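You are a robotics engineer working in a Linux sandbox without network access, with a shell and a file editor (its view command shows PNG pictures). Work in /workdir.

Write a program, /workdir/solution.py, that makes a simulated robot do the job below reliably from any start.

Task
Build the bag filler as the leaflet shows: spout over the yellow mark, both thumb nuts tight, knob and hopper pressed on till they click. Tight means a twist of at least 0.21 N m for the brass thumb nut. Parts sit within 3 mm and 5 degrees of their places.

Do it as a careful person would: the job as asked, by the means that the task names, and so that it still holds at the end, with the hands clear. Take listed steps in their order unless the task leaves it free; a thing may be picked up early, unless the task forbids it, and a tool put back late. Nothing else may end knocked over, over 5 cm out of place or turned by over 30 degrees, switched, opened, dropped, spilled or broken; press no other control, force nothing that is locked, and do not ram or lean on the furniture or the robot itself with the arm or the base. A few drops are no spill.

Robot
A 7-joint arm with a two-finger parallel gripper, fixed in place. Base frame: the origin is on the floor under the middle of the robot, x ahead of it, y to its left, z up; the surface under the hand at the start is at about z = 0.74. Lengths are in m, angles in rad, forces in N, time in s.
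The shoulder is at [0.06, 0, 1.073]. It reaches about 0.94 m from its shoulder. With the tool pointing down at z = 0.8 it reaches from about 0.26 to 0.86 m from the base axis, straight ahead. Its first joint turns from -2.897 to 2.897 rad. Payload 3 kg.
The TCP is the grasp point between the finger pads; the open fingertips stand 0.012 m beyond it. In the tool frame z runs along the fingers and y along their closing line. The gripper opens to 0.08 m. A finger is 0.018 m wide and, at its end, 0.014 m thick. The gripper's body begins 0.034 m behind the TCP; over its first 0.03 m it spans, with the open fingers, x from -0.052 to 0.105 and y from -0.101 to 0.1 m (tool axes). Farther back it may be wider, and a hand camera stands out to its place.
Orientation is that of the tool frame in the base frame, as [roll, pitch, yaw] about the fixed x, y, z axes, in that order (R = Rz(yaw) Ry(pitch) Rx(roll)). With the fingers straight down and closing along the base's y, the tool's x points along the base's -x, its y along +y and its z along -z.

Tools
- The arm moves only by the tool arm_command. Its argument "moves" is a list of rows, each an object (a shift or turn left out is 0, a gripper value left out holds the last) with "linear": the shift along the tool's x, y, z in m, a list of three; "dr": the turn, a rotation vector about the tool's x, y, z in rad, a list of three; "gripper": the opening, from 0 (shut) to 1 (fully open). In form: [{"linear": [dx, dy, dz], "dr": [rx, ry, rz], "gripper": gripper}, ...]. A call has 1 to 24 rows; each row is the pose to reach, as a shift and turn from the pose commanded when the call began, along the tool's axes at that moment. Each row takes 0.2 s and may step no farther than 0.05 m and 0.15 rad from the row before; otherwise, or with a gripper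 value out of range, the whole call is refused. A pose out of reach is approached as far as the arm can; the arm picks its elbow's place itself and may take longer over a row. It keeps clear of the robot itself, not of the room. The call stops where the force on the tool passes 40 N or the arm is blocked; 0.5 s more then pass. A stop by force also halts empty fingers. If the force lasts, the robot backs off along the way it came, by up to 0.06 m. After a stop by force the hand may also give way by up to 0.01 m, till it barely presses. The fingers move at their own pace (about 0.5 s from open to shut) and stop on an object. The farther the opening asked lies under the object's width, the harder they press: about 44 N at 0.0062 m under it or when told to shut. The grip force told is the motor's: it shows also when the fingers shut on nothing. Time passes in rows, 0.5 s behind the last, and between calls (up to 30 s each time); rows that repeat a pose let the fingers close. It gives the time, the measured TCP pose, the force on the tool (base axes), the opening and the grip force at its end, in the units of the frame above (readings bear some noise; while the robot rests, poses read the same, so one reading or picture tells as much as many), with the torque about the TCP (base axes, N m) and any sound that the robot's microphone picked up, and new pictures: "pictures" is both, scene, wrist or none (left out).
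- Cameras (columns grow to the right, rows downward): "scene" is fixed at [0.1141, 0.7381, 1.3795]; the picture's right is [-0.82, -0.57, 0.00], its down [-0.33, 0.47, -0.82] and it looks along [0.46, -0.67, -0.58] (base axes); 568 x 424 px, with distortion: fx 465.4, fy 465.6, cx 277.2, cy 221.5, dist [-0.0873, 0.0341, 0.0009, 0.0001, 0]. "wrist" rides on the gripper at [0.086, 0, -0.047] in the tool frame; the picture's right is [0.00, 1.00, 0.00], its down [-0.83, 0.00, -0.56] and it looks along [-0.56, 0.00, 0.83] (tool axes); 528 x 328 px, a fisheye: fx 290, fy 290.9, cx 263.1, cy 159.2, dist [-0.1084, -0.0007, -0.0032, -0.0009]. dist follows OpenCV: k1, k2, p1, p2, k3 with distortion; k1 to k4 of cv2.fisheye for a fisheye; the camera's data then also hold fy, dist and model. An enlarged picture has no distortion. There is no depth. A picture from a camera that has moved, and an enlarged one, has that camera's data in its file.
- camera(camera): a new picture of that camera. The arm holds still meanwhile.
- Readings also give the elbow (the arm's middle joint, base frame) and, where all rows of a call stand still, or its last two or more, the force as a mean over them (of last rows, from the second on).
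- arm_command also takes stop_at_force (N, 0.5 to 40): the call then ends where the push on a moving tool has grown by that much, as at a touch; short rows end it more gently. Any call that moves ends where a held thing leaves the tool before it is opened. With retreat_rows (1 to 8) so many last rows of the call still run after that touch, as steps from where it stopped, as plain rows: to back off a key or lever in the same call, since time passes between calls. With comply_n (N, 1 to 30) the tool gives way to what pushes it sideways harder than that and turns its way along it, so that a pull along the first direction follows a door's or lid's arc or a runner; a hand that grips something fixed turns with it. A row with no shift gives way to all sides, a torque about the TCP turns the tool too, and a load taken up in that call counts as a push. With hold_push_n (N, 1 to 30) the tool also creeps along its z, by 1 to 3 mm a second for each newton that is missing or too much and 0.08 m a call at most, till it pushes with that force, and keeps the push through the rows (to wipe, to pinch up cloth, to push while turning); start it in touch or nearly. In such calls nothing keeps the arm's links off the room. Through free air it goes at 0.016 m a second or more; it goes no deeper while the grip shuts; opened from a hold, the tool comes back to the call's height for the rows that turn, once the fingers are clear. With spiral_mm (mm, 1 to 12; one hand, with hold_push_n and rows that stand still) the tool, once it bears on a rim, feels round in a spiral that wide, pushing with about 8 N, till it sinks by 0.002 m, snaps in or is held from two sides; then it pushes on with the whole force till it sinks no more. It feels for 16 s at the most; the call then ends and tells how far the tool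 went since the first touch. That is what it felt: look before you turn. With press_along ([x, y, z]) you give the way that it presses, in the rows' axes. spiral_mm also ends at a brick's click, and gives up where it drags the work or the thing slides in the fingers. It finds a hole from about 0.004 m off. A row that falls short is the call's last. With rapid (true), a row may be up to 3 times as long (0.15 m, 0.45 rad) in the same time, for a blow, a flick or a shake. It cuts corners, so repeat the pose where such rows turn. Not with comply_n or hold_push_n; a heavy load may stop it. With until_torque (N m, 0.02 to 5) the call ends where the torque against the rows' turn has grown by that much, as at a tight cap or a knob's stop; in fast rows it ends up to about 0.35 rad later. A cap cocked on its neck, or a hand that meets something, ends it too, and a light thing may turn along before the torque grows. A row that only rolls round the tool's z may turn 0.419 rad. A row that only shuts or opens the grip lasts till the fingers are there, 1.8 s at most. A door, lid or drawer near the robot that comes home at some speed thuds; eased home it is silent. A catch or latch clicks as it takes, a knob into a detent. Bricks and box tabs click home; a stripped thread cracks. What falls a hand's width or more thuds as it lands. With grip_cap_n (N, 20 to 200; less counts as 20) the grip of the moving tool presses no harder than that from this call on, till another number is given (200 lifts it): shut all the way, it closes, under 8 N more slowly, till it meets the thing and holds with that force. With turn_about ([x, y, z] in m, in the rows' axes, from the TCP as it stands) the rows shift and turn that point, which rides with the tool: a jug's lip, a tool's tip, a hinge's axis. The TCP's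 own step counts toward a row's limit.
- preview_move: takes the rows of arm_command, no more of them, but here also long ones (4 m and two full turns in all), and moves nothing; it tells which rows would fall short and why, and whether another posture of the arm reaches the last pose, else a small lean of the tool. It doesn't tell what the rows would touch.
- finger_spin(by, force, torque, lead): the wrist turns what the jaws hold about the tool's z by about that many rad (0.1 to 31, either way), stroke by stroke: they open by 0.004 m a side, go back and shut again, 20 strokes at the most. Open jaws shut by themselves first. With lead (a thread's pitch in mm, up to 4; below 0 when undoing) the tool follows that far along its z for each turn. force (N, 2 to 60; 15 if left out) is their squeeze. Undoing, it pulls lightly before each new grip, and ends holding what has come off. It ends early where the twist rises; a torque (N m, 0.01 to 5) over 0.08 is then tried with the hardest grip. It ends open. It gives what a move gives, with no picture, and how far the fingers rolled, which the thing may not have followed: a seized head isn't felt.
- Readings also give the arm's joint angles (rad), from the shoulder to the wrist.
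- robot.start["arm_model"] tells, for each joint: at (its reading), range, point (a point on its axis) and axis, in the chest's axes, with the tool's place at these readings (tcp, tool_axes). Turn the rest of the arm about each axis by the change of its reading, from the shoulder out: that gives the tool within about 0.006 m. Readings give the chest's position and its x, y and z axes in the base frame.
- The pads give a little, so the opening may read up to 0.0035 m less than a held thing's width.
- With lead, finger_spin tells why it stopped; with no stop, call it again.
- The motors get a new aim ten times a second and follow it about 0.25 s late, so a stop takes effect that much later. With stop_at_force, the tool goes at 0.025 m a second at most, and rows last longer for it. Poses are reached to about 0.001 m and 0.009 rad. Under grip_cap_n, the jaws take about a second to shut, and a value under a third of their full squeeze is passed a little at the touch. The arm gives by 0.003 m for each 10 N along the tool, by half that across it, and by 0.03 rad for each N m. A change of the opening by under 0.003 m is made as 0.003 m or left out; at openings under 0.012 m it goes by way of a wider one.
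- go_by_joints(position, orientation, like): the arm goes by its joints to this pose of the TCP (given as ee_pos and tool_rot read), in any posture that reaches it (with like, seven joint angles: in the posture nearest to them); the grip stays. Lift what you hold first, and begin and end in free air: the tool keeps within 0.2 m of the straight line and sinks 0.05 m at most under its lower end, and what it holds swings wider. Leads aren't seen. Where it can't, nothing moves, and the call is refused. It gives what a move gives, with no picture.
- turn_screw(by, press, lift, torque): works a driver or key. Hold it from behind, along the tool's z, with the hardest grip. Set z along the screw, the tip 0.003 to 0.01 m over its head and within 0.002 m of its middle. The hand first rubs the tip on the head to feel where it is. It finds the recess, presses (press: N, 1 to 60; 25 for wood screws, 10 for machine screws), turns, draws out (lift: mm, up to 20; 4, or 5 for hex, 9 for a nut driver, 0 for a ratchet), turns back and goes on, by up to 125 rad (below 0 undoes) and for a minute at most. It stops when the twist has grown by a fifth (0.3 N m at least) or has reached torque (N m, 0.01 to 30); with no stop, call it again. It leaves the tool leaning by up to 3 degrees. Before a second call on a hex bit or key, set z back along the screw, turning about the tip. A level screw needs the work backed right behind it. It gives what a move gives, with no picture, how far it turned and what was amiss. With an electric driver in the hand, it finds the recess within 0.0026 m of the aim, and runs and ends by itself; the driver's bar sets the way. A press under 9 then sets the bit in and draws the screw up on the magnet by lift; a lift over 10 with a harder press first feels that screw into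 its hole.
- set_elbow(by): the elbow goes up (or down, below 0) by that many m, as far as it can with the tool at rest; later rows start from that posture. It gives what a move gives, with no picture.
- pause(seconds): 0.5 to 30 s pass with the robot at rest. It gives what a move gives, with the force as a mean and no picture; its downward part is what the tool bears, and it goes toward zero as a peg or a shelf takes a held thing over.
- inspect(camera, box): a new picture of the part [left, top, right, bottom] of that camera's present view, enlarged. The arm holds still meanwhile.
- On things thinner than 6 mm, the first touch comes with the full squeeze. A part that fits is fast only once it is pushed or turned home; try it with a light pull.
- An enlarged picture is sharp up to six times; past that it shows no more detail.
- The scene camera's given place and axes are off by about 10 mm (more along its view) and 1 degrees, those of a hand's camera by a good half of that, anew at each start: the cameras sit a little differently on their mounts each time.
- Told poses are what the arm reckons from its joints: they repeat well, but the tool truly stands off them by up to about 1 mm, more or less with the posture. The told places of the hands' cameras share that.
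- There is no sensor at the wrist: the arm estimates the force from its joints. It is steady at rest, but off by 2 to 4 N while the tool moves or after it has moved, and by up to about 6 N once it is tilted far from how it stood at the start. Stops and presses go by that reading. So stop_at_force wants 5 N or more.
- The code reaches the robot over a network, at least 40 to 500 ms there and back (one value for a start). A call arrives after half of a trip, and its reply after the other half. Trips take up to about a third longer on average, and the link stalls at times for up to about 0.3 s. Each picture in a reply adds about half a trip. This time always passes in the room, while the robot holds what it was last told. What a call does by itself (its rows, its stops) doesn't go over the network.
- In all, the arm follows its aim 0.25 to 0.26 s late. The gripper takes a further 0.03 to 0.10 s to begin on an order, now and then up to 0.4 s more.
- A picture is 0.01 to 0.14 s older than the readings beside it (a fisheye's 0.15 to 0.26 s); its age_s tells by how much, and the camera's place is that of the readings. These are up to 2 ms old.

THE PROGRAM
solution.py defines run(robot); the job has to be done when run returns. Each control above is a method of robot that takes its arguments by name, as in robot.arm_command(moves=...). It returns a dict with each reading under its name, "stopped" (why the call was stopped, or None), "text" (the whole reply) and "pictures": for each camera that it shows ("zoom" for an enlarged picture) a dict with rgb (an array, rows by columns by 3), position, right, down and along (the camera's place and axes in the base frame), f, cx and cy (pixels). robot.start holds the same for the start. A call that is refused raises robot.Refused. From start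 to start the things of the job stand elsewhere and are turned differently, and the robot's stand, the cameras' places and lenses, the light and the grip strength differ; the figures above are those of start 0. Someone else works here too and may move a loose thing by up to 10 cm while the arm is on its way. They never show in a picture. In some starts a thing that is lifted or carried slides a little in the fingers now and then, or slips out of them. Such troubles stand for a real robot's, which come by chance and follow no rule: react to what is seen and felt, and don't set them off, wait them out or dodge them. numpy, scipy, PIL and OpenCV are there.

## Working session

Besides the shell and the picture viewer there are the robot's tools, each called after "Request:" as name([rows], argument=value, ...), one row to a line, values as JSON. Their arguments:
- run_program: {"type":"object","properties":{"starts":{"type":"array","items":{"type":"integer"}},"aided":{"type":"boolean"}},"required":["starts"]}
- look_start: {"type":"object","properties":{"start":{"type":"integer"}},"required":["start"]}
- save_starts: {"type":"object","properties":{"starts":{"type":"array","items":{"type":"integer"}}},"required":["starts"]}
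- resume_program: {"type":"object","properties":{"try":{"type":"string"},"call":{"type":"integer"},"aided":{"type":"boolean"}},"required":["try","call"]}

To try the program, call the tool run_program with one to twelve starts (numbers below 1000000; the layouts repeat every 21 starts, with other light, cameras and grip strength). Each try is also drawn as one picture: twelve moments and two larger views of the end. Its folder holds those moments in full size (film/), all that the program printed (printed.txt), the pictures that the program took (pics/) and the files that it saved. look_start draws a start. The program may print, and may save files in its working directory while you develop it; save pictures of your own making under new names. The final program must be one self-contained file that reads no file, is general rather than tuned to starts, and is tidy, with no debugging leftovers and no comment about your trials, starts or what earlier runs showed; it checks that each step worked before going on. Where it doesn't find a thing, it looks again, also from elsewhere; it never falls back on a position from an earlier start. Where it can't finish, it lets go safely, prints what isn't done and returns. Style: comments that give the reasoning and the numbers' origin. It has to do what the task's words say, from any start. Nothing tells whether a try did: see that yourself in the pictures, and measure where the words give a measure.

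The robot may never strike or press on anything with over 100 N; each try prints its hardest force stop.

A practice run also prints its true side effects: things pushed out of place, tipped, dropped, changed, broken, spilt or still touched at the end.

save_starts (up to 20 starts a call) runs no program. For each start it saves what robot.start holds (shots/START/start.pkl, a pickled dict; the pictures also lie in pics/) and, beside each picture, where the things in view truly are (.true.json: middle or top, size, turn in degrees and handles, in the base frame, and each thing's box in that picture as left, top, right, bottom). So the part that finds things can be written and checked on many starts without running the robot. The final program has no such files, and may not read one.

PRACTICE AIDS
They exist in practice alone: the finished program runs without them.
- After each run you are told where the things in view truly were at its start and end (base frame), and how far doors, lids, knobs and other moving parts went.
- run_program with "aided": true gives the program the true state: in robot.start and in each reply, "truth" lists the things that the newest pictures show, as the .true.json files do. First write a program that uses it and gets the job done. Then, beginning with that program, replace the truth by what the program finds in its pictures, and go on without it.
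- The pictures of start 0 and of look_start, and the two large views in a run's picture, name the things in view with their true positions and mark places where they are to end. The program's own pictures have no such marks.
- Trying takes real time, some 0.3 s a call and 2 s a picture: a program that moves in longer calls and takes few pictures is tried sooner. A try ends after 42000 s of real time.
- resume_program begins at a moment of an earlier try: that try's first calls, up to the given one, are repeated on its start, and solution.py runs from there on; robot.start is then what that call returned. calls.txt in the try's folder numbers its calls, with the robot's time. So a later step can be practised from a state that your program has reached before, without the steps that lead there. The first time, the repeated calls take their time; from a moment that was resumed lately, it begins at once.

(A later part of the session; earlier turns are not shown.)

Request:
run_program(starts=[43,44,45,46,47,48,49,50,51,53,55,59])

```text
start 43: the program ran to its end; ended at 1259 s after 621 calls; force stops 1, the hardest at 40 N; side effects: none; picture: runs/018_start43/film.png
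truly, at the start (base frame, m): filler base middle [0.575, 0.255, 0.827], turned -90.0 degrees; long sleeve middle [0.746, 0.344, 0.795], turned 94.0 degrees; short sleeve middle [0.426, 0.225, 0.753], turned 65.0 degrees; long sleeve middle [0.759, 0.164, 0.795], turned 94.0 degrees; short sleeve middle [0.442, 0.285, 0.753], turned -88.0 degrees; white slide bed middle [0.605, 0.436, 0.748], turned -6.0 degrees; steel spout middle [0.68, -0.124, 0.76], turned -147.0 degrees; green portion slide middle [0.598, 0.057, 0.756], turned 179.0 degrees; grey top plate middle [0.702, 0.567, 0.745], turned -17.0 degrees; green hopper lid middle [0.462, -0.095, 0.756], turned -128.0 degrees; brass thumb nut middle [0.672, 0.275, 0.748], turned 73.0 degrees; brass thumb nut middle [0.666, 0.177, 0.748], turned -19.0 degrees; red slide knob middle [0.346, 0.15, 0.756], turned -16.0 degrees; hopper middle [0.748, 0.054, 0.779], turned 170.0 degrees; grinding cone middle [0.655, -0.205, 0.783], turned -90.0 degrees; wooden mill drawer middle [0.596, -0.305, 0.762], turned -90.0 degrees
truly, at the end (base frame, m): filler base middle [0.575, 0.255, 0.827], turned -90.0 degrees; long sleeve middle [0.575, 0.355, 0.801], turned 97.0 degrees; long sleeve middle [0.575, 0.155, 0.801], turned 33.0 degrees; short sleeve middle [0.576, 0.355, 0.872], turned -29.0 degrees; white slide bed middle [0.575, 0.256, 0.857], turned -90.0 degrees; steel spout middle [0.575, 0.296, 0.837], turned -150.0 degrees; green portion slide middle [0.559, 0.257, 0.875], turned -90.0 degrees; grey top plate middle [0.575, 0.256, 0.891], turned -90.0 degrees; green hopper lid middle [0.575, 0.256, 0.973], turned -83.0 degrees; brass thumb nut middle [0.575, 0.355, 0.904], turned 161.0 degrees; brass thumb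 nut middle [0.575, 0.155, 0.904], turned -138.0 degrees; red slide knob middle [0.532, 0.231, 0.893], turned -90.0 degrees; hopper middle [0.575, 0.256, 0.925], turned -158.0 degrees; peg board middle [0.752, 0.254, 0.755], turned -86.0 degrees; leaflet middle [0.913, 0.247, 0.873], turned -90.0 degrees
short sleeve: the short sleeve slipped out of the fingers. | short sleeve: the short sleeve slipped out of the fingers. | The bag filler is built. | END real 6518

start 44: the program ran to its end; ended at 1091 s after 533 calls; force stops 0; side effects: none; picture: runs/018_start44/film.png
truly, at the start (base frame, m): filler base middle [0.305, 0.481, 0.827], turned -45.0 degrees; long sleeve middle [0.416, 0.701, 0.795], turned 130.0 degrees; short sleeve middle [0.444, 0.477, 0.753], turned 53.0 degrees; long sleeve middle [0.533, 0.564, 0.795], turned 130.0 degrees; short sleeve middle [0.367, 0.628, 0.753], turned 127.0 degrees; white slide bed middle [0.265, 0.687, 0.748], turned 43.0 degrees; steel spout middle [0.49, 0.435, 0.76], turned -47.0 degrees; green portion slide middle [0.538, 0.355, 0.756], turned 52.0 degrees; grey top plate middle [0.184, 0.771, 0.745], turned 65.0 degrees; green hopper lid middle [0.652, 0.273, 0.756], turned -49.0 degrees; brass thumb nut middle [0.654, 0.499, 0.748], turned 144.0 degrees; brass thumb nut middle [0.409, 0.564, 0.748], turned 139.0 degrees; red slide knob middle [0.308, 0.625, 0.756], turned 118.0 degrees; hopper middle [0.738, 0.418, 0.779], turned -172.0 degrees; grinding cone middle [0.75, 0.247, 0.783], turned -45.0 degrees; wooden mill drawer middle [0.778, 0.135, 0.762], turned -45.0 degrees
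truly, at the end (base frame, m): filler base middle [0.305, 0.481, 0.827], turned -45.0 degrees; long sleeve middle [0.234, 0.552, 0.801], turned 148.0 degrees; long sleeve middle [0.376, 0.411, 0.801], turned 126.0 degrees; short sleeve middle [0.234, 0.551, 0.872], turned 103.0 degrees; white slide bed middle [0.305, 0.482, 0.857], turned -45.0 degrees; steel spout middle [0.276, 0.51, 0.837], turned -104.0 degrees; green portion slide middle [0.294, 0.47, 0.875], turned -45.0 degrees; grey top plate middle [0.305, 0.481, 0.891], turned 136.0 degrees; green hopper lid middle [0.305, 0.481, 0.973], turned 72.0 degrees; brass thumb nut middle [0.376, 0.411, 0.904], turned 143.0 degrees; brass thumb nut middle [0.234, 0.552, 0.904], turned 39.0 degrees; red slide knob middle [0.293, 0.432, 0.893], turned -60.0 degrees; hopper middle [0.305, 0.481, 0.925], turned -153.0 degrees; peg board middle [0.475, 0.632, 0.755], turned -50.0 degrees
lid: the fingers did not get round the lid. | The bag filler is built. | END real 6071

start 45: the program ran to its end; ended at 1080 s after 535 calls; force stops 1, the hardest at 40 N; side effects: none; picture: runs/018_start45/film.png
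truly, at the start (base frame, m): filler base middle [0.511, -0.156, 0.827], turned 145.0 degrees; long sleeve middle [0.757, -0.3, 0.795], turned 48.0 degrees; short sleeve middle [0.771, -0.198, 0.753], turned -102.0 degrees; long sleeve middle [0.637, -0.435, 0.795], turned 48.0 degrees; short sleeve middle [0.716, -0.33, 0.761], turned 78.0 degrees; white slide bed middle [0.658, -0.054, 0.748], turned -54.0 degrees; steel spout middle [0.538, -0.339, 0.76], turned 145.0 degrees; green portion slide middle [0.355, -0.396, 0.756], turned -52.0 degrees; grey top plate middle [0.83, -0.057, 0.745], turned -44.0 degrees; green hopper lid middle [0.189, -0.485, 0.756], turned -51.0 degrees; brass thumb nut middle [0.584, -0.388, 0.748], turned 26.0 degrees; brass thumb nut middle [0.653, -0.263, 0.748], turned 130.0 degrees; red slide knob middle [0.31, -0.538, 0.756], turned 146.0 degrees; hopper middle [0.447, -0.534, 0.779], turned 27.0 degrees; wooden mill drawer middle [0.17, -0.672, 0.762], turned -135.0 degrees; grinding cone middle [0.283, -0.643, 0.783], turned -135.0 degrees
truly, at the end (base frame, m): filler base middle [0.513, -0.157, 0.827], turned 144.0 degrees; long sleeve middle [0.594, -0.215, 0.801], turned 85.0 degrees; long sleeve middle [0.432, -0.099, 0.801], turned -27.0 degrees; white slide bed middle [0.513, -0.157, 0.857], turned 145.0 degrees; steel spout middle [0.545, -0.18, 0.837], turned 85.0 degrees; green portion slide middle [0.523, -0.143, 0.875], turned 145.0 degrees; grey top plate middle [0.513, -0.157, 0.891], turned -36.0 degrees; green hopper lid middle [0.513, -0.156, 0.973], turned 4.0 degrees; brass thumb nut middle [0.431, -0.099, 0.904], turned 21.0 degrees; brass thumb nut middle [0.594, -0.216, 0.904], turned -13.0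 degrees; red slide knob middle [0.517, -0.105, 0.893], turned 170.0 degrees; hopper middle [0.513, -0.157, 0.925], turned 50.0 degrees
short sleeve: the fingers did not get round the short sleeve. | The bag filler is built. | END real 6188

start 46: the program ran to its end; ended at 1121 s after 507 calls; force stops 0; side effects: none; picture: runs/018_start46/film.png
truly, at the start (base frame, m): filler base middle [0.575, 0.155, 0.827], turned -90.0 degrees; long sleeve middle [0.76, 0.241, 0.795], turned 88.0 degrees; short sleeve middle [0.664, 0.2, 0.753], turned 109.0 degrees; long sleeve middle [0.753, 0.061, 0.795], turned 88.0 degrees; short sleeve middle [0.671, 0.26, 0.753], turned 15.0 degrees; white slide bed middle [0.598, 0.343, 0.748], turned -4.0 degrees; steel spout middle [0.684, -0.205, 0.76], turned -21.0 degrees; green portion slide middle [0.605, -0.028, 0.756], turned -3.0 degrees; grey top plate middle [0.649, 0.45, 0.745], turned 2.0 degrees; green hopper lid middle [0.41, -0.109, 0.756], turned -105.0 degrees; brass thumb nut middle [0.689, 0.059, 0.748], turned -34.0 degrees; brass thumb nut middle [0.418, 0.144, 0.748], turned -100.0 degrees; red slide knob middle [0.74, -0.183, 0.756], turned 180.0 degrees; hopper middle [0.742, -0.059, 0.779], turned 88.0 degrees; peg board middle [0.756, 0.151, 0.755], turned -92.0 degrees
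truly, at the end (base frame, m): filler base middle [0.575, 0.155, 0.827], turned -90.0 degrees; long sleeve middle [0.575, 0.255, 0.802], turned 99.0 degrees; short sleeve middle [0.575, 0.055, 0.873], turned -24.0 degrees; long sleeve middle [0.575, 0.055, 0.802], turned 79.0 degrees; short sleeve middle [0.575, 0.255, 0.873], turned -85.0 degrees; white slide bed middle [0.574, 0.155, 0.857], turned -90.0 degrees; steel spout middle [0.573, 0.195, 0.837], turned -28.0 degrees; green portion slide middle [0.604, -0.028, 0.756], turned -8.0 degrees; grey top plate middle [0.649, 0.45, 0.745], turned 2.0 degrees; green hopper lid middle [0.41, -0.109, 0.756], turned -105.0 degrees; brass thumb nut middle [0.689, 0.059, 0.748], turned -34.0 degrees; brass thumb nut middle [0.418, 0.144, 0.748], turned -100.0 degrees; red slide knob middle [0.74, -0.183, 0.756], turned 180.0 degrees; hopper middle [0.742, -0.059, 0.779], turned 88.0 degrees; red mill body middle [0.621, -0.57, 0.832], turned -90.0 degrees; wooden mill drawer middle [0.596, -0.405, 0.762], turned -90.0 degrees
slide: what the fingers felt was not the slide. | slide: what the fingers felt was not the slide. | slide: what the fingers felt was not the slide. | slide: no slide is to be seen. | slide: no slide is to be seen. | slide: no slide is to be seen. | slide: no slide is to be seen. | slide: no slide is to be seen. | Not done: slide, top plate, nut, nut, knob, hopper, lid. | END real 4766

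start 47: the program ran to its end; ended at 1120 s after 479 calls; force stops 0; side effects: none; picture: runs/018_start47/film.png
truly, at the start (base frame, m): filler base middle [0.573, 0.205, 0.827], turned -89.0 degrees; long sleeve middle [0.745, 0.289, 0.795], turned 89.0 degrees; short sleeve middle [0.58, 0.468, 0.749], turned 149.0 degrees; long sleeve middle [0.743, 0.109, 0.795], turned 89.0 degrees; short sleeve middle [0.762, 0.374, 0.753], turned 36.0 degrees; white slide bed middle [0.581, 0.381, 0.748], turned -1.0 degrees; steel spout middle [0.739, -0.014, 0.76], turned -9.0 degrees; green portion slide middle [0.616, -0.034, 0.756], turned 9.0 degrees; grey top plate middle [0.574, 0.517, 0.745], turned -17.0 degrees; green hopper lid middle [0.403, -0.014, 0.756], turned 79.0 degrees; brass thumb nut middle [0.682, 0.092, 0.748], turned -18.0 degrees; brass thumb nut middle [0.668, 0.263, 0.748], turned 110.0 degrees; red slide knob middle [0.468, 0.148, 0.756], turned -1.0 degrees; hopper middle [0.762, -0.164, 0.779], turned -160.0 degrees
truly, at the end (base frame, m): filler base middle [0.572, 0.204, 0.827], turned -89.0 degrees; long sleeve middle [0.57, 0.305, 0.801], turned 99.0 degrees; long sleeve middle [0.573, 0.105, 0.801], turned 90.0 degrees; white slide bed middle [0.572, 0.204, 0.857], turned -89.0 degrees; steel spout middle [0.572, 0.244, 0.837], turned 91.0 degrees; green portion slide middle [0.556, 0.206, 0.875], turned -89.0 degrees; grey top plate middle [0.572, 0.205, 0.891], turned -90.0 degrees; green hopper lid middle [0.572, 0.205, 0.973], turned 95.0 degrees; brass thumb nut middle [0.573, 0.104, 0.904], turned -152.0 degrees; brass thumb nut middle [0.571, 0.304, 0.904], turned -13.0 degrees; red slide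 knob middle [0.529, 0.179, 0.893], turned 165.0 degrees; hopper middle [0.572, 0.205, 0.925], turned -115.0 degrees; peg board middle [0.744, 0.199, 0.755], turned -91.0 degrees; leaflet middle [0.9, 0.201, 0.873], turned -90.0 degrees
The bag filler is built. | END real 6013

start 48: the program ran to its end; ended at 1188 s after 551 calls; force stops 0; side effects: none; picture: runs/018_start48/film.png
truly, at the start (base frame, m): filler base middle [0.575, 0.305, 0.827], turned -90.0 degrees; long sleeve middle [0.77, 0.42, 0.795], turned 91.0 degrees; short sleeve middle [0.635, 0.665, 0.753], turned -2.0 degrees; long sleeve middle [0.774, 0.24, 0.795], turned 91.0 degrees; short sleeve middle [0.705, 0.185, 0.753], turned -179.0 degrees; white slide bed middle [0.606, 0.523, 0.748], turned -8.0 degrees; steel spout middle [0.681, 0.292, 0.76], turned -127.0 degrees; green portion slide middle [0.525, 0.093, 0.756], turned 4.0 degrees; grey top plate middle [0.679, 0.619, 0.745], turned 4.0 degrees; green hopper lid middle [0.54, -0.067, 0.756], turned -129.0 degrees; brass thumb nut middle [0.441, 0.312, 0.748], turned 70.0 degrees; brass thumb nut middle [0.71, 0.132, 0.748], turned -128.0 degrees; red slide knob middle [0.477, 0.425, 0.756], turned -147.0 degrees; hopper middle [0.772, 0.015, 0.779], turned 10.0 degrees; grinding cone middle [0.655, -0.155, 0.783], turned -90.0 degrees
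truly, at the end (base frame, m): filler base middle [0.574, 0.305, 0.827], turned -90.0 degrees; long sleeve middle [0.575, 0.405, 0.801], turned 138.0 degrees; white slide bed middle [0.574, 0.305, 0.857], turned -90.0 degrees; steel spout middle [0.574, 0.345, 0.837], turned 90.0 degrees; green portion slide middle [0.558, 0.306, 0.875], turned -90.0 degrees; grey top plate middle [0.575, 0.304, 0.891], turned -90.0 degrees; green hopper lid middle [0.574, 0.305, 0.973], turned -84.0 degrees; brass thumb nut middle [0.574, 0.405, 0.904], turned 158.0 degrees; brass thumb nut middle [0.575, 0.205, 0.904], turned -43.0 degrees; red slide knob middle [0.531, 0.28, 0.893], turned -148.0 degrees; hopper middle [0.575, 0.304, 0.925], turned 42.0 degrees; peg board middle [0.772, 0.33, 0.755], turned -89.0 degrees; leaflet middle [0.912, 0.318, 0.873], turned -90.0 degrees
spout: the spout is not where it was seen. | The bag filler is built. | END real 6587

start 49: the program ran to its end; ended at 980 s after 507 calls; force stops 0; side effects: none; picture: runs/018_start49/film.png
truly, at the start (base frame, m): filler base middle [0.574, 0.104, 0.827], turned -92.0 degrees; long sleeve middle [0.751, 0.184, 0.795], turned 98.0 degrees; short sleeve middle [0.63, 0.432, 0.764], turned -71.0 degrees; long sleeve middle [0.777, 0.006, 0.795], turned 98.0 degrees; short sleeve middle [0.467, 0.016, 0.753], turned 18.0 degrees; white slide bed middle [0.553, 0.308, 0.748], turned 174.0 degrees; steel spout middle [0.671, 0.004, 0.76], turned 110.0 degrees; green portion slide middle [0.527, -0.085, 0.756], turned 3.0 degrees; grey top plate middle [0.61, 0.416, 0.745], turned 8.0 degrees; green hopper lid middle [0.515, -0.225, 0.756], turned 12.0 degrees; brass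 thumb nut middle [0.743, 0.33, 0.748], turned -13.0 degrees; brass thumb nut middle [0.693, 0.203, 0.748], turned -176.0 degrees; red slide knob middle [0.756, -0.084, 0.756], turned 156.0 degrees; hopper middle [0.739, -0.21, 0.779], turned -45.0 degrees; peg board middle [0.764, 0.095, 0.755], turned -82.0 degrees
truly, at the end (base frame, m): filler base middle [0.574, 0.104, 0.827], turned -92.0 degrees; long sleeve middle [0.577, 0.204, 0.801], turned 112.0 degrees; long sleeve middle [0.571, 0.004, 0.801], turned 98.0 degrees; short sleeve middle [0.571, 0.005, 0.872], turned 64.0 degrees; white slide bed middle [0.574, 0.104, 0.857], turned -91.0 degrees; steel spout middle [0.575, 0.144, 0.837], turned 59.0 degrees; green portion slide middle [0.557, 0.105, 0.875], turned -91.0 degrees; grey top plate middle [0.573, 0.104, 0.891], turned 89.0 degrees; green hopper lid middle [0.574, 0.104, 0.973], turned 56.0 degrees; brass thumb nut middle [0.571, 0.004, 0.904], turned -73.0 degrees; brass thumb nut middle [0.577, 0.204, 0.904], turned 49.0 degrees; red slide knob middle [0.529, 0.08, 0.893], turned 139.0 degrees; hopper middle [0.573, 0.104, 0.925], turned -19.0 degrees; peg board middle [0.764, 0.095, 0.755], turned -82.0 degrees
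knob: the knob is not where it was seen. | The bag filler is built. | END real 5693

start 50: the program ran to its end; ended at 1642 s after 757 calls; force stops 0; side effects: none; picture: runs/018_start50/film.png
truly, at the start (base frame, m): filler base middle [0.574, 0.111, 0.827], turned -93.0 degrees; long sleeve middle [0.754, 0.181, 0.795], turned 94.0 degrees; short sleeve middle [0.769, 0.252, 0.753], turned 67.0 degrees; long sleeve middle [0.768, 0.002, 0.795], turned 94.0 degrees; short sleeve middle [0.695, 0.135, 0.753], turned 51.0 degrees; white slide bed middle [0.668, 0.332, 0.748], turned -3.0 degrees; steel spout middle [0.679, -0.018, 0.76], turned 92.0 degrees; green portion slide middle [0.641, -0.105, 0.756], turned 2.0 degrees; grey top plate middle [0.555, 0.433, 0.745], turned -3.0 degrees; green hopper lid middle [0.65, -0.22, 0.756], turned -14.0 degrees; brass thumb nut middle [0.715, 0.247, 0.748], turned 101.0 degrees; brass thumb nut middle [0.753, -0.102, 0.748], turned -38.0 degrees; red slide knob middle [0.398, 0.01, 0.756], turned 141.0 degrees; hopper middle [0.8, -0.239, 0.779], turned 67.0 degrees
truly, at the end (base frame, m): filler base middle [0.574, 0.112, 0.827], turned -93.0 degrees; long sleeve middle [0.578, 0.211, 0.801], turned 107.0 degrees; short sleeve middle [0.569, 0.012, 0.872], turned 95.0 degrees; long sleeve middle [0.569, 0.012, 0.801], turned 92.0 degrees; short sleeve middle [0.578, 0.212, 0.872], turned -40.0 degrees; white slide bed middle [0.574, 0.112, 0.857], turned -93.0 degrees; steel spout middle [0.576, 0.152, 0.837], turned 57.0 degrees; green portion slide middle [0.558, 0.112, 0.875], turned -93.0 degrees; grey top plate middle [0.574, 0.112, 0.891], turned 87.0 degrees; green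 hopper lid middle [0.65, -0.22, 0.756], turned -14.0 degrees; brass thumb nut middle [0.578, 0.211, 0.904], turned 116.0 degrees; brass thumb nut middle [0.569, 0.012, 0.904], turned -74.0 degrees; red slide knob middle [0.529, 0.088, 0.893], turned 94.0 degrees; hopper middle [0.776, -0.114, 0.775], turned 64.0 degrees; leaflet middle [0.914, 0.114, 0.873], turned -91.0 degrees; peg board middle [0.761, 0.092, 0.755], turned -86.0 degrees
hopper: the hopper slipped out of the fingers. | hopper: there is no way to grip the hopper. | hopper: there is no way to grip the hopper. | hopper: no hopper is to be seen. | hopper: no hopper is to be seen. | hopper: no hopper is to be seen. | hopper: no hopper is to be seen. | hopper: no hopper is to be seen. | Not done: hopper, lid. | END real 7563

start 51: the program ran to its end; ended at 1117 s after 546 calls; force stops 0; side effects: none; picture: runs/018_start51/film.png
truly, at the start (base frame, m): filler base middle [0.638, 0.148, 0.827], turned -87.0 degrees; long sleeve middle [0.81, 0.245, 0.795], turned 90.0 degrees; short sleeve middle [0.753, 0.267, 0.753], turned 146.0 degrees; long sleeve middle [0.81, 0.065, 0.795], turned 90.0 degrees; short sleeve middle [0.732, 0.045, 0.753], turned -54.0 degrees; white slide bed middle [0.69, 0.35, 0.748], turned 0.0 degrees; steel spout middle [0.79, -0.001, 0.76], turned -171.0 degrees; green portion slide middle [0.645, -0.047, 0.756], turned 0.0 degrees; grey top plate middle [0.617, 0.466, 0.745], turned 17.0 degrees; green hopper lid middle [0.529, -0.231, 0.756], turned -55.0 degrees; brass thumb nut middle [0.466, 0.098, 0.748], turned -45.0 degrees; brass thumb nut middle [0.531, -0.009, 0.748], turned 91.0 degrees; red slide knob middle [0.727, 0.177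, 0.756], turned 27.0 degrees; hopper middle [0.778, -0.099, 0.779], turned -178.0 degrees
truly, at the end (base frame, m): filler base middle [0.637, 0.148, 0.827], turned -88.0 degrees; long sleeve middle [0.633, 0.248, 0.801], turned 86.0 degrees; long sleeve middle [0.641, 0.049, 0.801], turned 93.0 degrees; white slide bed middle [0.637, 0.148, 0.857], turned -88.0 degrees; steel spout middle [0.635, 0.187, 0.837], turned 92.0 degrees; green portion slide middle [0.621, 0.148, 0.875], turned -88.0 degrees; grey top plate middle [0.637, 0.148, 0.891], turned 92.0 degrees; green hopper lid middle [0.636, 0.149, 0.973], turned -8.0 degrees; brass thumb nut middle [0.633, 0.248, 0.904], turned -39.0 degrees; brass thumb nut middle [0.642, 0.048, 0.904], turned 80.0 degrees; red slide knob middle [0.595, 0.121, 0.893], turned -151.0 degrees; hopper middle [0.637, 0.148, 0.925], turned -162.0 degrees; peg board middle [0.81, 0.155, 0.755], turned -90.0 degrees; leaflet middle [0.96, 0.161, 0.873], turned -92.0 degrees
bed: the bed is not where it was seen. | The bag filler is built. | END real 6230

start 53: the program ran to its end; ended at 1024 s after 537 calls; force stops 0; side effects: none; picture: runs/018_start53/film.png
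truly, at the start (base frame, m): filler base middle [0.351, 0.349, 0.827], turned -45.0 degrees; long sleeve middle [0.534, 0.636, 0.795], turned 124.0 degrees; short sleeve middle [0.429, 0.58, 0.753], turned 0.0 degrees; long sleeve middle [0.635, 0.487, 0.795], turned 124.0 degrees; short sleeve middle [0.38, 0.463, 0.753], turned -21.0 degrees; white slide bed middle [0.343, 0.619, 0.748], turned 50.0 degrees; steel spout middle [0.53, 0.464, 0.76], turned 136.0 degrees; green portion slide middle [0.595, 0.337, 0.756], turned 52.0 degrees; grey top plate middle [0.221, 0.647, 0.745], turned 55.0 degrees; green hopper lid middle [0.701, 0.167, 0.756], turned -50.0 degrees; brass thumb nut middle [0.359, 0.518, 0.748], turned 128.0 degrees; brass thumb nut middle [0.468, 0.125, 0.748], turned 37.0 degrees; red slide knob middle [0.474, 0.706, 0.756], turned -58.0 degrees; hopper middle [0.809, 0.343, 0.779], turned 153.0 degrees; grinding cone middle [0.82, 0.177, 0.783], turned -45.0 degrees
truly, at the end (base frame, m): filler base middle [0.35, 0.349, 0.827], turned -45.0 degrees; long sleeve middle [0.28, 0.419, 0.801], turned 127.0 degrees; long sleeve middle [0.422, 0.279, 0.801], turned 109.0 degrees; short sleeve middle [0.28, 0.42, 0.872], turned -141.0 degrees; white slide bed middle [0.35, 0.349, 0.857], turned -45.0 degrees; steel spout middle [0.322, 0.377, 0.837], turned 75.0 degrees; green portion slide middle [0.338, 0.338, 0.875], turned -45.0 degrees; grey top plate middle [0.35, 0.349, 0.891], turned 135.0 degrees; green hopper lid middle [0.351, 0.349, 0.973], turned -19.0 degrees; brass thumb nut middle [0.279, 0.419, 0.904], turned 8.0 degrees; brass thumb nut middle [0.422, 0.278, 0.904], turned -112.0 degrees; red slide knob middle [0.337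, 0.301, 0.893], turned -73.0 degrees; hopper middle [0.35, 0.349, 0.925], turned 156.0 degrees
bed: the bed slipped out of the fingers. | The bag filler is built. | END real 5704

start 55: the program ran to its end; ended at 884 s after 472 calls; force stops 0; side effects: none; picture: runs/018_start55/film.png
truly, at the start (base frame, m): filler base middle [0.279, 0.415, 0.827], turned 41.0 degrees; long sleeve middle [0.451, 0.68, 0.795], turned 121.0 degrees; short sleeve middle [0.184, 0.848, 0.753], turned 80.0 degrees; long sleeve middle [0.544, 0.526, 0.795], turned 121.0 degrees; short sleeve middle [0.322, 0.778, 0.753], turned 38.0 degrees; white slide bed middle [0.182, 0.532, 0.748], turned 50.0 degrees; steel spout middle [0.742, 0.444, 0.76], turned 5.0 degrees; green portion slide middle [0.336, 0.266, 0.756], turned 73.0 degrees; grey top plate middle [0.19, 0.766, 0.745], turned 47.0 degrees; green hopper lid middle [0.542, 0.329, 0.756], turned -24.0 degrees; brass thumb nut middle [0.41, 0.393, 0.748], turned -140.0 degrees; brass thumb nut middle [0.372, 0.719, 0.748], turned 47.0 degrees; red slide knob middle [0.319, 0.687, 0.756], turned 30.0 degrees; hopper middle [0.631, 0.473, 0.779], turned 137.0 degrees
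truly, at the end (base frame, m): filler base middle [0.279, 0.415, 0.827], turned 40.0 degrees; long sleeve middle [0.355, 0.48, 0.801], turned 124.0 degrees; long sleeve middle [0.203, 0.351, 0.801], turned 146.0 degrees; white slide bed middle [0.278, 0.415, 0.857], turned 40.0 degrees; steel spout middle [0.248, 0.389, 0.837], turned 40.0 degrees; green portion slide middle [0.288, 0.402, 0.875], turned 40.0 degrees; grey top plate middle [0.278, 0.416, 0.891], turned 40.0 degrees; green hopper lid middle [0.279, 0.416, 0.973], turned 0.0 degrees; brass thumb nut middle [0.203, 0.35, 0.904], turned 171.0 degrees; brass thumb nut middle [0.355, 0.48, 0.904], turned 36.0 degrees; red slide knob middle [0.326, 0.398, 0.893], turned 41.0 degrees; hopper middle [0.278, 0.416, 0.925], turned 162.0 degrees
The bag filler is built. | END real 5601

start 59: the program ran to its end; ended at 1742 s after 853 calls; force stops 0; side effects: none; picture: runs/018_start59/film.png
truly, at the start (base frame, m): filler base middle [0.457, 0.274, 0.827], turned 21.0 degrees; long sleeve middle [0.735, 0.328, 0.795], turned 89.0 degrees; short sleeve middle [0.696, 0.096, 0.753], turned -2.0 degrees; long sleeve middle [0.733, 0.148, 0.795], turned 89.0 degrees; short sleeve middle [0.728, -0.014, 0.753], turned 108.0 degrees; white slide bed middle [0.592, 0.435, 0.748], turned -3.0 degrees; steel spout middle [0.582, 0.001, 0.76], turned -47.0 degrees; green portion slide middle [0.517, -0.198, 0.756], turned -72.0 degrees; grey top plate middle [0.572, 0.536, 0.745], turned -5.0 degrees; green hopper lid middle [0.644, -0.134, 0.756], turned 173.0 degrees; brass thumb nut middle [0.478, -0.042, 0.748], turned -1.0 degrees; brass thumb nut middle [0.637, 0.141, 0.748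], turned 1.0 degrees; red slide knob middle [0.583, 0.1, 0.756], turned 128.0 degrees; hopper middle [0.864, -0.086, 0.779], turned 178.0 degrees
truly, at the end (base frame, m): filler base middle [0.457, 0.274, 0.827], turned 21.0 degrees; long sleeve middle [0.55, 0.31, 0.801], turned 105.0 degrees; long sleeve middle [0.363, 0.239, 0.801], turned 106.0 degrees; white slide bed middle [0.457, 0.275, 0.857], turned 21.0 degrees; green portion slide middle [0.464, 0.259, 0.875], turned 21.0 degrees; grey top plate middle [0.457, 0.274, 0.891], turned -159.0 degrees; green hopper lid middle [0.457, 0.273, 0.973], turned -144.0 degrees; brass thumb nut middle [0.55, 0.31, 0.904], turned 20.0 degrees; brass thumb nut middle [0.363, 0.239, 0.904], turned 9.0 degrees; red slide knob middle [0.498, 0.243, 0.893], turned 180.0 degrees; hopper middle [0.457, 0.274, 0.925], turned 134.0 degrees; peg board middle [0.734, 0.238, 0.755], turned -91.0 degrees
short sleeve: the short sleeve slipped out of the fingers. | short sleeve: the short sleeve is not where it was seen. | hopper: the hopper slipped out of the fingers. | lid: the lid slipped out of the fingers. | lid: the lid slipped out of the fingers. | The bag filler is built. | END real 8232
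```

```bash
cd /workdir && python3 dev/stats.py 018 && sed -n '/^SLIDE/,$p' runs/018_start46/log.txt | cut -c1-260 | head -50
```

```text
check bed              n 12 med -0.80  -1.60@46 -1.30@49 -1.20@48
check hopper           n 10 med -0.45  -0.70@49 -0.70@59 -0.60@43
check knob             n 11 med -0.40  -2.40@45 -1.30@51 -1.00@47
check lid              n 10 med -0.65  -1.10@51 -0.90@45 -0.80@53
check long sleeve      n 24 med -0.70  -1.90@44 -1.20@50 -1.10@46
check nut              n 44 med -0.70  -1.50@47 -1.40@44 -1.30@43
check short sleeve     n 25 med -0.60  -4.60@59 -1.40@45 -1.30@50
check slide            n 12 med -1.05  -4.40@48 -1.70@51 -1.30@43
check spout            n 12 med -0.90  -1.30@51 -1.30@59 -1.10@44
check top plate        n 11 med -0.90  -1.70@48 -1.40@44 -1.20@45
down bed               n 12 med -0.10  -0.80@47 -0.40@44 -0.30@46
down hopper            n 10 med -1.05  -1.40@44 -1.40@49 -1.30@53
down knob              n 11 med  0.40  -1.50@48 -0.50@44 0.00@47
down lid               n 10 med  0.00  -0.50@48 -0.20@49 -0.10@43
down long sleeve       n 23 med  0.10  -0.80@44 -0.70@48 -0.70@59
down nut               n 22 med -0.30  -0.80@59 -0.70@44 -0.70@50
down short sleeve      n 26 med  0.00  -37.80@43 -7.30@59 -6.70@50
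down slide             n 12 med -0.10  -0.40@43 -0.40@50 -0.20@48
down spout             n 12 med  0.00  -0.40@50 -0.40@51 -0.30@46
down top plate         n 11 med -0.10  -0.50@45 -0.40@43 -0.30@44
first bed              n 13 med  0.89  0.72@49 0.80@43 0.83@51
first hopper           n 13 med  0.92  0.79@59 0.83@55 0.84@59
first knob             n 11 med  0.80  0.72@48 0.74@51 0.75@49
first lid              n 12 med  0.76  0.70@44 0.72@48 0.73@43
first long sleeve      n 24 med  0.87  0.55@49 0.55@44 0.63@49
first nut              n 22 med  0.90  0.74@43 0.85@59 0.85@53
first short sleeve     n 28 med  0.86  0.46@59 0.66@59 0.71@47
first slide            n 13 med  0.85  0.75@51 0.78@59 0.78@48
first spout            n 12 med  0.90  0.74@48 0.81@51 0.88@44
first top plate        n 11 med  1.00  0.99@51 0.99@59 1.00@43
hover bed              n 14 med  0.92  0.52@51 0.86@51 0.86@45
hover hopper           n 13 med  0.96  0.89@59 0.94@43 0.96@59
hover knob             n 12 med  0.81  0.13@49 0.73@51 0.77@45
hover lid              n 13 med  0.81  0.72@51 0.75@48 0.77@44
hover long sleeve      n 24 med  0.86  0.80@49 0.82@48 0.82@46
hover nut              n 22 med  0.88  0.74@48 0.79@43 0.81@51
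hover short sleeve     n 30 med  0.75  0.04@59 0.58@43 0.65@59
hover slide            n 16 med  0.83  0.74@55 0.75@45 0.77@51
hover spout            n 13 med  0.92  0.24@48 0.80@48 0.88@59
hover top plate        n 11 med  0.99  0.97@43 0.98@48 0.98@55
look base (host)       n103 med  0.85  0.67@43 0.69@45 0.70@48
look bed               n 12 med  0.92  0.90@45 0.91@43 0.91@51
look bed (host)        n 25 med  0.92  0.78@48 0.85@46 0.86@53
look hopper            n 10 med  0.91  0.86@49 0.87@48 0.88@43
look hopper (host)     n 13 med  0.94  0.92@47 0.93@43 0.93@45
look knob              n 11 med  0.85  0.84@49 0.84@59 0.85@44
look lid               n 10 med  0.74  0.63@59 0.67@47 0.70@55
look long sleeve       n 24 med  0.82  0.74@53 0.76@46 0.77@48
look nut               n 44 med  0.81  0.72@51 0.72@49 0.73@55
look short sleeve      n 26 med  0.75  0.65@53 0.66@59 0.68@47
look slide             n 13 med  0.75  0.70@43 0.70@44 0.70@45
look slide (host)      n 13 med  0.67  0.57@51 0.62@48 0.64@55
look spout             n 12 med  0.78  0.59@46 0.71@48 0.75@51
look top plate         n 11 med  0.92  0.90@50 0.90@55 0.91@51
look top plate (host)  n 12 med  0.95  0.80@51 0.81@49 0.91@44
side bed               n 12 med -0.50  -1.20@51 -1.00@43 -1.00@50
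side hopper            n 10 med -0.40  -1.20@59 -1.00@47 -0.90@44
side knob              n 11 med -0.50  -3.30@45 -1.20@51 -0.90@59
side lid               n 10 med -0.40  -1.00@53 -0.80@59 -0.70@45
side long sleeve       n 23 med -0.60  -1.20@49 -1.10@48 -1.10@50
side nut               n 22 med -0.60  -1.60@51 -1.60@51 -1.40@47
side short sleeve      n 26 med -0.85  -3.20@59 -2.70@59 -2.30@55
side slide             n 12 med -0.65  -6.30@48 -1.00@51 -0.90@43
side spout             n 12 med -0.80  -1.40@49 -1.30@46 -1.10@44
side top plate         n 11 med -0.90  -1.80@44 -1.20@59 -1.10@48
SLIDE call 218 sim 436 cpu 104 real 2390
   aside slide [333.5 344.7] [25.9 14.3 25.9] 1.21e-06 0 0 5.65 #80
   hover [-0.3 -1.1 0.1] 0.872 0.74 1.21e-06 #81
   grip 46.9 44 [-0.2 -2.1 2.9] [0.2 -0.2 -1.2 0.4 0.9 3.0] #82
Trouble with the slide: what the fingers felt was not the slide.
     > 236 go_by_joints 
SURVEY call 268 sim 525 cpu 151 real 2782 [-2.1 -1.2 -2.9 2.0 1.4 3.3] top[648 450 745]r1.5 sli[605 -28 756]r1.2 hop[742 -59 779]r1.7 lid[409 -109 756]r1.7 nut[689 58 748]r1.9 nut[417 143 748]r1.8 kno[740 -184 756]r1.8 bas[574 154 828]r0.0 lon[574 254 801]r1.5
SLIDE call 268 sim 525 cpu 151 real 2782
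   aside slide [333.5 344.7] [25.9 14.3 25.9] 8.54e-07 0 0 6 #82
   hover [0.0 -0.7 -0.2] 0.851 0.74 1.21e-06 #83
   grip 46.6 41.9 [0.7 -2.8 5.7] [0.1 0.7 -2.2 1.6 -5.0 5.4] #84
Trouble with the slide: what the fingers felt was not the slide.
SURVEY call 317 sim 636 cpu 197 real 3180 [-2.1 -1.2 -2.9 2.0 1.4 3.3] top[648 450 745]r1.6 sli[603 -29 756]r0.9 hop[741 -60 779]r1.7 lid[409 -109 756]r1.7 nut[417 143 748]r1.9 nut[689 58 748]r1.7 kno[740 -184 756]r1.8 bas[574 154 828]r0.0 lon[574 254 801]r1.5
SLIDE call 317 sim 636 cpu 197 real 3180
   aside slide [333.5 -344.7] [25.9 14.3 25.9] 8.54e-07 0 0 5.14 #84
   hover [-0.1 -0.7 0.2] 0.867 0.74 8.54e-07 #85
   grip 46.9 43.6 [1.7 -3.1 2.4] [-0.1 -0.3 -0.9 -2.6 -0.5 0.4] #86
Trouble with the slide: what the fingers felt was not the slide.
     > 350 go_by_joints 
SURVEY call 364 sim 745 cpu 248 real 3565 [-2.1 -1.2 -2.9 2.0 1.4 3.3] top[648 450 745]r1.6 hop[741 -60 779]r1.7 lid[409 -109 756]r1.7 nut[689 58 748]r1.8 nut[417 143 748]r1.7 kno[740 -183 756]r1.7 bas[574 154 828]r0.0 lon[574 254 801]r1.5 lon[575 54 801]r1.6 
SLIDE call 364 sim 745 cpu 248 real 3565
Trouble with the slide: no slide is to be seen.
SURVEY call 400 sim 832 cpu 308 real 3907 [-2.1 -1.2 -2.9 2.0 1.4 3.3] top[648 450 745]r1.6 hop[741 -60 779]r1.7 lid[409 -110 756]r1.7 nut[417 143 748]r1.9 nut[689 58 748]r1.8 kno[740 -184 756]r1.8 bas[574 154 828]r0.0 lon[574 254 801]r1.5 lon[575 54 801]r1.6 
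SLIDE call 400 sim 832 cpu 308 real 3907
Trouble with the slide: no slide is to be seen.
SURVEY call 436 sim 919 cpu 362 real 4212 [-2.1 -1.2 -2.9 2.0 1.4 3.3] top[648 449 745]r1.5 hop[741 -60 779]r1.8 lid[409 -109 756]r1.7 nut[689 58 748]r1.9 nut[417 143 748]r1.8 kno[741 -184 756]r1.8 bas[574 154 828]r0.0 lon[574 254 801]r1.5 lon[575 54 801]r1.6 
SLIDE call 436 sim 919 cpu 362 real 4212
Trouble with the slide: no slide is to be seen.
SURVEY call 468 sim 999 cpu 408 real 4435 [-2.1 -1.2 -2.9 2.0 1.4 3.3] top[648 450 745]r1.6 hop[742 -60 779]r1.7 lid[409 -109 756]r1.7 nut[417 143 748]r1.9 nut[689 58 748]r1.8 kno[741 -184 756]r1.8 bas[574 154 828]r0.0 lon[574 254 801]r1.5 lon[575 54 801]r1.6 
SLIDE call 468 sim 999 cpu 408 real 4435
Trouble with the slide: no slide is to be seen.
     > 492 go_by_joints 
SURVEY call 506 sim 1089 cpu 452 real 4689 [-2.1 -1.2 -2.9 2.0 1.4 3.3] top[648 450 745]r1.6 hop[742 -60 779]r1.7 lid[409 -109 756]r1.7 nut[689 58 748]r1.9 nut[417 143 748]r1.8 kno[740 -184 756]r1.8 bas[574 154 828]r0.0 lon[574 254 801]r1.5 lon[575 54 801]r1.6
SLIDE call 506 sim 1089 cpu 452 real 4689
Trouble with the slide: no slide is to be seen.
Not done: slide, top plate, nut, nut, knob, hopper, lid.
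END real 4766
```

```bash
cd /workdir && sed -n '/^HOPPER/,$p' runs/018_start50/log.txt | cut -c1-420 | head -50; for s in 43 45; do echo == $s; grep -n -B6 -A6 "40 N\|passed" runs/018_start$s/log.txt | cut -c1-300 | head -50; done
```

```text
HOPPER call 413 sim 844 cpu 128 real 5127
   plan 5.4e-05 [-0.0 -0.0] 0 660 [-0.0 43.5 73.0] 0 #138
   look top plate [0.0 0.0 -0.2 0.0 -0.0 -9.2] 0.938 #139
   host [0.0 -0.0 -0.0 -0.0 -0.0 -9.2] #140
   hover [1.4 -0.2 -0.8] 0.964 0.74 0 #141
   grip 4.6 28.3 [-1.7 -1.7 2.3] [-0.0 0.1 -0.5 -3.6 3.0 0.0] #142
   first [-0.5 0.5 0.3 0.0 -2.7 -0.0] 0.899 0.98 #145
     > 427 arm_command stopped in row 8: the held thing left the tool; the commanded pose is now the measured one
Trouble with the hopper: the hopper slipped out of the fingers.
SURVEY call 475 sim 947 cpu 216 real 5469 [-1.9 -2.4 10.1 -2.5 2.2 -4.8] hop[776 -113 775]L63r1.2 lid[651 -219 756]r1.8 bas[574 113 828]r0.0 lon[577 213 801]r1.5 lon[570 13 801]r1.6 bed[574 113 857]r1.4 spo[575 153 837]r1.6 sho[577 213 872]r1.6 sho[570 13 872]r1.6 sli[556 113 875]r1.4 top[574 113 891]r1.5 nut[577 213 904]r1.7 nut[570 13 904]r1.8 kno[529 89 893]r1.8
HOPPER call 475 sim 947 cpu 216 real 5469
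Trouble with the hopper: there is no way to grip the hopper.
SURVEY call 523 sim 1059 cpu 289 real 5789 [-1.9 -2.4 10.1 -2.5 2.2 -4.8] hop[776 -113 775]L63r0.9 lid[650 -219 756]r1.8 bas[574 113 828]r0.0 lon[577 213 801]r1.5 lon[570 13 801]r1.6 bed[574 113 857]r1.4 spo[575 153 837]r1.6 sho[577 213 872]r1.6 sho[570 13 872]r1.6 sli[556 113 875]r1.4 top[574 113 891]r1.5 nut[577 213 904]r1.7 nut[570 13 904]r1.8 kno[529 89 893]r1.8
HOPPER call 523 sim 1059 cpu 289 real 5789
Trouble with the hopper: there is no way to grip the hopper.
     > 546 go_by_joints 
SURVEY call 568 sim 1167 cpu 362 real 6071 [-1.9 -2.4 10.1 -2.5 2.2 -4.8] lid[650 -219 756]r1.8 bas[574 113 828]r0.0 lon[577 213 801]r1.5 lon[570 13 801]r1.6 bed[574 113 857]r1.4 spo[575 153 837]r1.6 sho[577 213 872]r1.6 sho[570 13 872]r1.6 sli[556 113 875]r1.4 top[574 113 891]r1.5 nut[577 213 904]r1.7 nut[570 13 904]r1.8 kno[529 89 893]r1.8
HOPPER call 568 sim 1167 cpu 362 real 6071
Trouble with the hopper: no hopper is to be seen.
SURVEY call 616 sim 1278 cpu 433 real 6374 [-1.9 -2.4 10.1 -2.5 2.2 -4.8] lid[650 -219 756]r1.7 bas[574 113 828]r0.0 lon[577 213 801]r1.5 lon[570 13 801]r1.6 bed[574 113 857]r1.4 spo[575 153 837]r1.6 sho[577 213 872]r1.6 sho[570 13 872]r1.6 sli[556 113 875]r1.4 top[574 113 891]r1.5 nut[577 213 904]r1.7 nut[570 13 904]r1.8 kno[529 89 893]r1.8
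HOPPER call 616 sim 1278 cpu 433 real 6374
Trouble with the hopper: no hopper is to be seen.
SURVEY call 664 sim 1390 cpu 506 real 6731 [-1.9 -2.4 10.1 -2.5 2.2 -4.8] lid[651 -219 756]r1.8 bas[574 113 828]r0.0 lon[577 213 801]r1.5 lon[570 13 801]r1.6 bed[574 113 857]r1.4 spo[575 153 837]r1.6 sho[577 213 872]r1.6 sho[570 13 872]r1.6 sli[556 113 875]r1.4 top[574 113 891]r1.5 nut[577 213 904]r1.7 nut[570 13 904]r1.8 kno[529 89 893]r1.8
HOPPER call 664 sim 1390 cpu 506 real 6731
Trouble with the hopper: no hopper is to be seen.
     > 689 go_by_joints 
SURVEY call 709 sim 1500 cpu 582 real 7099 [-1.9 -2.4 10.1 -2.5 2.2 -4.8] lid[650 -219 756]r1.8 bas[574 113 828]r0.0 lon[577 213 801]r1.5 lon[570 13 801]r1.6 bed[574 113 857]r1.4 spo[575 153 837]r1.6 sho[577 213 872]r1.6 sho[570 13 872]r1.6 sli[556 113 875]r1.4 top[574 113 891]r1.5 nut[577 213 904]r1.7 nut[570 13 904]r1.8 kno[529 89 893]r1.8
HOPPER call 709 sim 1500 cpu 582 real 7099
Trouble with the hopper: no hopper is to be seen.
SURVEY call 756 sim 1610 cpu 668 real 7493 [-1.9 -2.4 10.1 -2.5 2.2 -4.8] lid[650 -219 756]r1.8 bas[574 113 828]r0.0 lon[577 213 801]r1.5 lon[570 13 801]r1.6 bed[574 113 857]r1.4 spo[575 153 837]r1.6 sho[577 213 872]r1.6 sho[570 13 872]r1.6 sli[556 113 875]r1.4 top[574 113 891]r1.5 nut[577 213 904]r1.7 nut[570 13 904]r1.8 kno[529 89 893]r1.8
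HOPPER call 756 sim 1610 cpu 668 real 7493
Trouble with the hopper: no hopper is to be seen.
Not done: hopper, lid.
END real 7563
== 43
207-   press [0.9 0.1 -0.9] [-4.7 -2.5 24.9] #173
208-LID call 594 sim 1217 cpu 250 real 6369
209-   plan 0.000103 [-0.0 -0.0] 0 341 [-0.0 0.0 27.0] 0 #173
210-   look hopper [-0.3 -0.0 0.0 0.0 0.0 0.0] 0.933 #174
211-   host [-0.4 -0.0 0.0 0.0 0.0 -0.0] #175
212-   hover [-0.8 -0.3 0.7] 0.808 0.74 0 #176
213:     > 605 arm_command stops so far: 1, the hardest at 40 N | stopped in row 2: the force on the tool passed its limit at 40 N (the readings are from after the stop); the commanded pose is now the measured one
214-   grip 22.7 37.8 [-2.1 0.1 2.2] [-0.2 -0.1 0.2 0.6 -5.0 -2.0] #177
215-   first [0.3 -0.3 -0.3 -0.0 -0.3 0.0] 0.729 0.516 #180
216-   slide [0.2 -0.4 -0.0 0.0 -0.1 -0.0] 0.66 0.45 #183
217:     > 615 arm_command stops so far: 1, the hardest at 40 N | stopped in row 7: FORCE
218-   down [-0.0 0.4 0.1] [-1.0 1.2 0.4] #183
219-   look lid [0.3 0.3 0.6 0.0 0.0 -0.0] 0.767 #184
220-   check [-0.1 0.5 0.0 0.0 0.0 -0.0] #185
221-The bag filler is built.
222-END real 6518
== 45
59-   look base [-0.5 -0.9 -1.5 0.0 0.0 -6.1] 0.879 #52
60-   host [-0.0 0.2 -0.0 0.0 0.0 -2.3] #53
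61-   hover [0.1 1.8 -1.1] 0.717 0.748 0 #54
62-   grip 18.5 41 [-0.2 -1.2 -0.4] [0.4 -0.5 -0.2 1.6 -3.0 -3.8] #55
63-   first [-1.2 -0.1 1.1 -0.0 16.1 0.0] 0.905 1.74 #58
64-   slide [-0.4 0.5 -0.0 -0.0 -1.3 -0.0] 0.919 0.689 #61
65:     > 229 arm_command stops so far: 1, the hardest at 40 N | stopped in row 14: the force on the tool passed its limit at 40 N (the readings are from after the stop); the commanded pose is now the measured one
66-   down [0.3 -0.0 -0.5] [-0.9 -0.2 1.2] #61
67-   look short sleeve [-1.2 -0.8 -0.8 -0.0 0.0 -0.0] 0.753 #62
68-   check [-1.2 -0.8 -0.0 -0.0 0.0 -0.0] #63
69-SHORT SLEEVE call 233 sim 476 cpu 115 real 2467
70-   plan 0.72 [-0.0 0.0] 0 657 [0.0 -0.0 27.0] 0 #63
71-   look base [-1.8 -0.9 -0.8 0.0 -0.0 -11.9] 0.847 #64
72-   host [-1.6 -0.4 -0.0 0.0 -0.0 -12.2] #65
73-   hover [0.8 1.2 -1.2] 0.78 0.74 0 #66
74-   grip 19.1 40.9 [-0.6 0.0 0.1] [0.1 0.0 -0.4 0.6 -5.0 0.0] #67
75-   first [-1.5 0.5 0.9 0.0 11.8 -0.0] 0.945 1.89 #70
76-   slide [-0.4 -0.4 0.2 0.0 -1.1 0.0] 0.985 0.581 #73
77:     > 254 arm_command stops so far: 1, the hardest at 40 N | stopped in row 14: FORCE
78-   down [0.2 -0.0 0.5] [-0.3 -0.9 0.5] #73
79-   look short sleeve [-0.4 -1.3 -1.0 0.0 0.0 -0.0] 0.729 #74
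80-   check [0.0 -0.5 -0.0 0.0 0.0 -0.0] #75
81-SLIDE call 258 sim 521 cpu 122 real 2731
82-   plan 0.281 [-0.0 0.0] 0 388 [-30.0 0.0 27.0] 0 #75
83-   look bed [-0.8 -2.2 -0.1 0.0 0.0 3.2] 0.914 #76
--
94-   look base [-2.0 -1.3 -1.0 0.0 0.0 -8.6] 0.694 #88
95-   host [-1.7 -0.5 -0.0 0.0 0.0 -4.7] #89
96-   hover [0.6 1.2 -0.4] 0.987 0.74 0 #90
97-   grip 51.7 40.8 [-0.1 0.2 0.6] [0.3 -0.1 0.2 3.6 -2.0 -4.0] #91
98-   first [-0.6 0.5 0.2 -0.0 0.8 4.0] 1 1.19 #94
99-   slide [0.0 0.5 0.5 -0.0 -0.5 -0.6] 0.953 0.722 #97
100:     > 305 arm_command stops so far: 1, the hardest at 40 N | stopped in row 7: FORCE
101-   down [-0.1 0.7 0.5] [-0.1 0.2 -0.2] #97
102:     > 309 go_by_joints stops so far: 1, the hardest at 40 N
103-   look top plate [0.1 -1.2 -0.4 0.0 0.0 -1.7] 0.92 #98
104-   check [0.3 -1.2 -0.0 0.0 -0.0 -1.6] #99
105-NUT call 311 sim 616 cpu 132 real 3179
106-   plan 0.776 [-10.0 -10.0] 0 606 [0.0 -0.0 17.0] 0 #99
107-   look base [-1.0 -1.0 -2.2 -0.0 0.0 -0.1] 0.861 #100
108-   host [-0.3 0.2 -0.0 0.0 0.0 -3.0] #101
109-   hover [1.1 -0.1 0.9] 0.907 0.74 0 #102
110-   grip 28.6 41.1 [-0.5 -0.8 0.0] [-0.3 -0.4 -0.3 5.0 -5.5 -3.5] #103
111-   first [-0.2 -0.2 -0.4 -0.0 -1.6 0.0] 0.89 0.528 #106
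112-   slide [-0.6 0.3 -0.3 -0.0 -0.1 0.0] 0.914 0.718 #109
113:     > 334 arm_command stops so far: 1, the hardest at 40 N | stopped in row 3: FORCE
114-   down [0.4 0.3 0.2] [-0.8 -0.3 -0.9] #109
115:     > 338 go_by_joints stops so far: 1, the hardest at 40 N
116-   look nut [0.5 -0.5 0.4 0.0 -0.0 0.0] 0.831 #110
117-   check [0.3 -0.8 0.0 0.0 -0.0 0.0] #111
```

```bash
cd /workdir && ls runs/018_start43 runs/018_start43/film | head -40; sed -n '598,610p' runs/018_start43/calls.txt | cut -c1-400; echo; sed -n '222,234p' runs/018_start45/calls.txt | cut -c1-400; grep -n "Trouble" -B8 runs/018_start45/log.txt | cut -c1-250; grep -n "Trouble" -B8 runs/018_start44/log.txt | cut -c1-250
```

```text
runs/018_start43:
calls.txt
film
film.png
fits.pkl
log.txt
pics
printed.txt
solution.py
states.pkl
surveys.pkl

runs/018_start43/film:
00_0s.png
01_44s.png
02_76s.png
03_152s.png
04_229s.png
05_296s.png
06_408s.png
07_511s.png
08_705s.png
09_971s.png
10_1083s.png
11_1259s.png
598 1226.4 s arm_command
599 1226.5 s inspect
600 1228.9 s arm_command
601 1229.9 s arm_command
602 1230.9 s arm_command
603 1232.0 s arm_command
604 1233.6 s arm_command
605 1234.6 s arm_command
606 1234.7 s inspect
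607 1237.3 s arm_command
608 1242.8 s arm_command
609 1244.0 s arm_command
610 1244.2 s inspect

222 458.7 s arm_command
223 458.9 s inspect
224 461.5 s arm_command
225 462.6 s arm_command
226 463.6 s arm_command
227 464.7 s arm_command
228 467.2 s arm_command
229 471.1 s arm_command
230 472.4 s arm_command
231 473.6 s arm_command
232 476.0 s arm_command
233 476.1 s inspect
234 482.2 s arm_command
47-   check [-0.6 -0.8 0.0 0.0 0.0 0.0] #47
48-SHORT SLEEVE call 157 sim 318 cpu 73 real 1770
49-   plan 0.722 [-0.0 0.0] 0 653 [-0.0 0.0 27.0] 0 #47
50-   look base [-0.5 -1.0 -1.7 0.0 0.0 -5.1] 0.884 #48
51-   host [0.1 0.4 -0.0 0.0 0.0 0.6] #49
52-   hover [0.6 1.3 -0.9] 0.74 0.748 0 #50
53-     > 167 arm_command stopped in row 5: FORCE
54-     > 168 arm_command stopped in row 3: FORCE
55:Trouble with the short sleeve: the fingers did not get round the short sleeve.
184-   press [-0.3 0.7 -1.6] [-8.2 -7.3 32.4] #153
185-LID call 460 sim 950 cpu 124 real 5719
186-   plan 0.000208 [-0.0 -0.0] 0 573 [-0.0 0.0 27.0] 0 #153
187-   look hopper [0.3 0.2 0.1 0.0 0.0 0.0] 0.944 #154
188-   host [0.3 0.2 0.0 0.0 0.0 0.0] #155
189-   hover [-0.3 -0.3 0.9] 0.767 0.74 0 #156
190-     > 466 arm_command stopped in row 3: FORCE
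191-     > 467 arm_command stopped in row 2: FORCE
192:Trouble with the lid: the fingers did not get round the lid.
```

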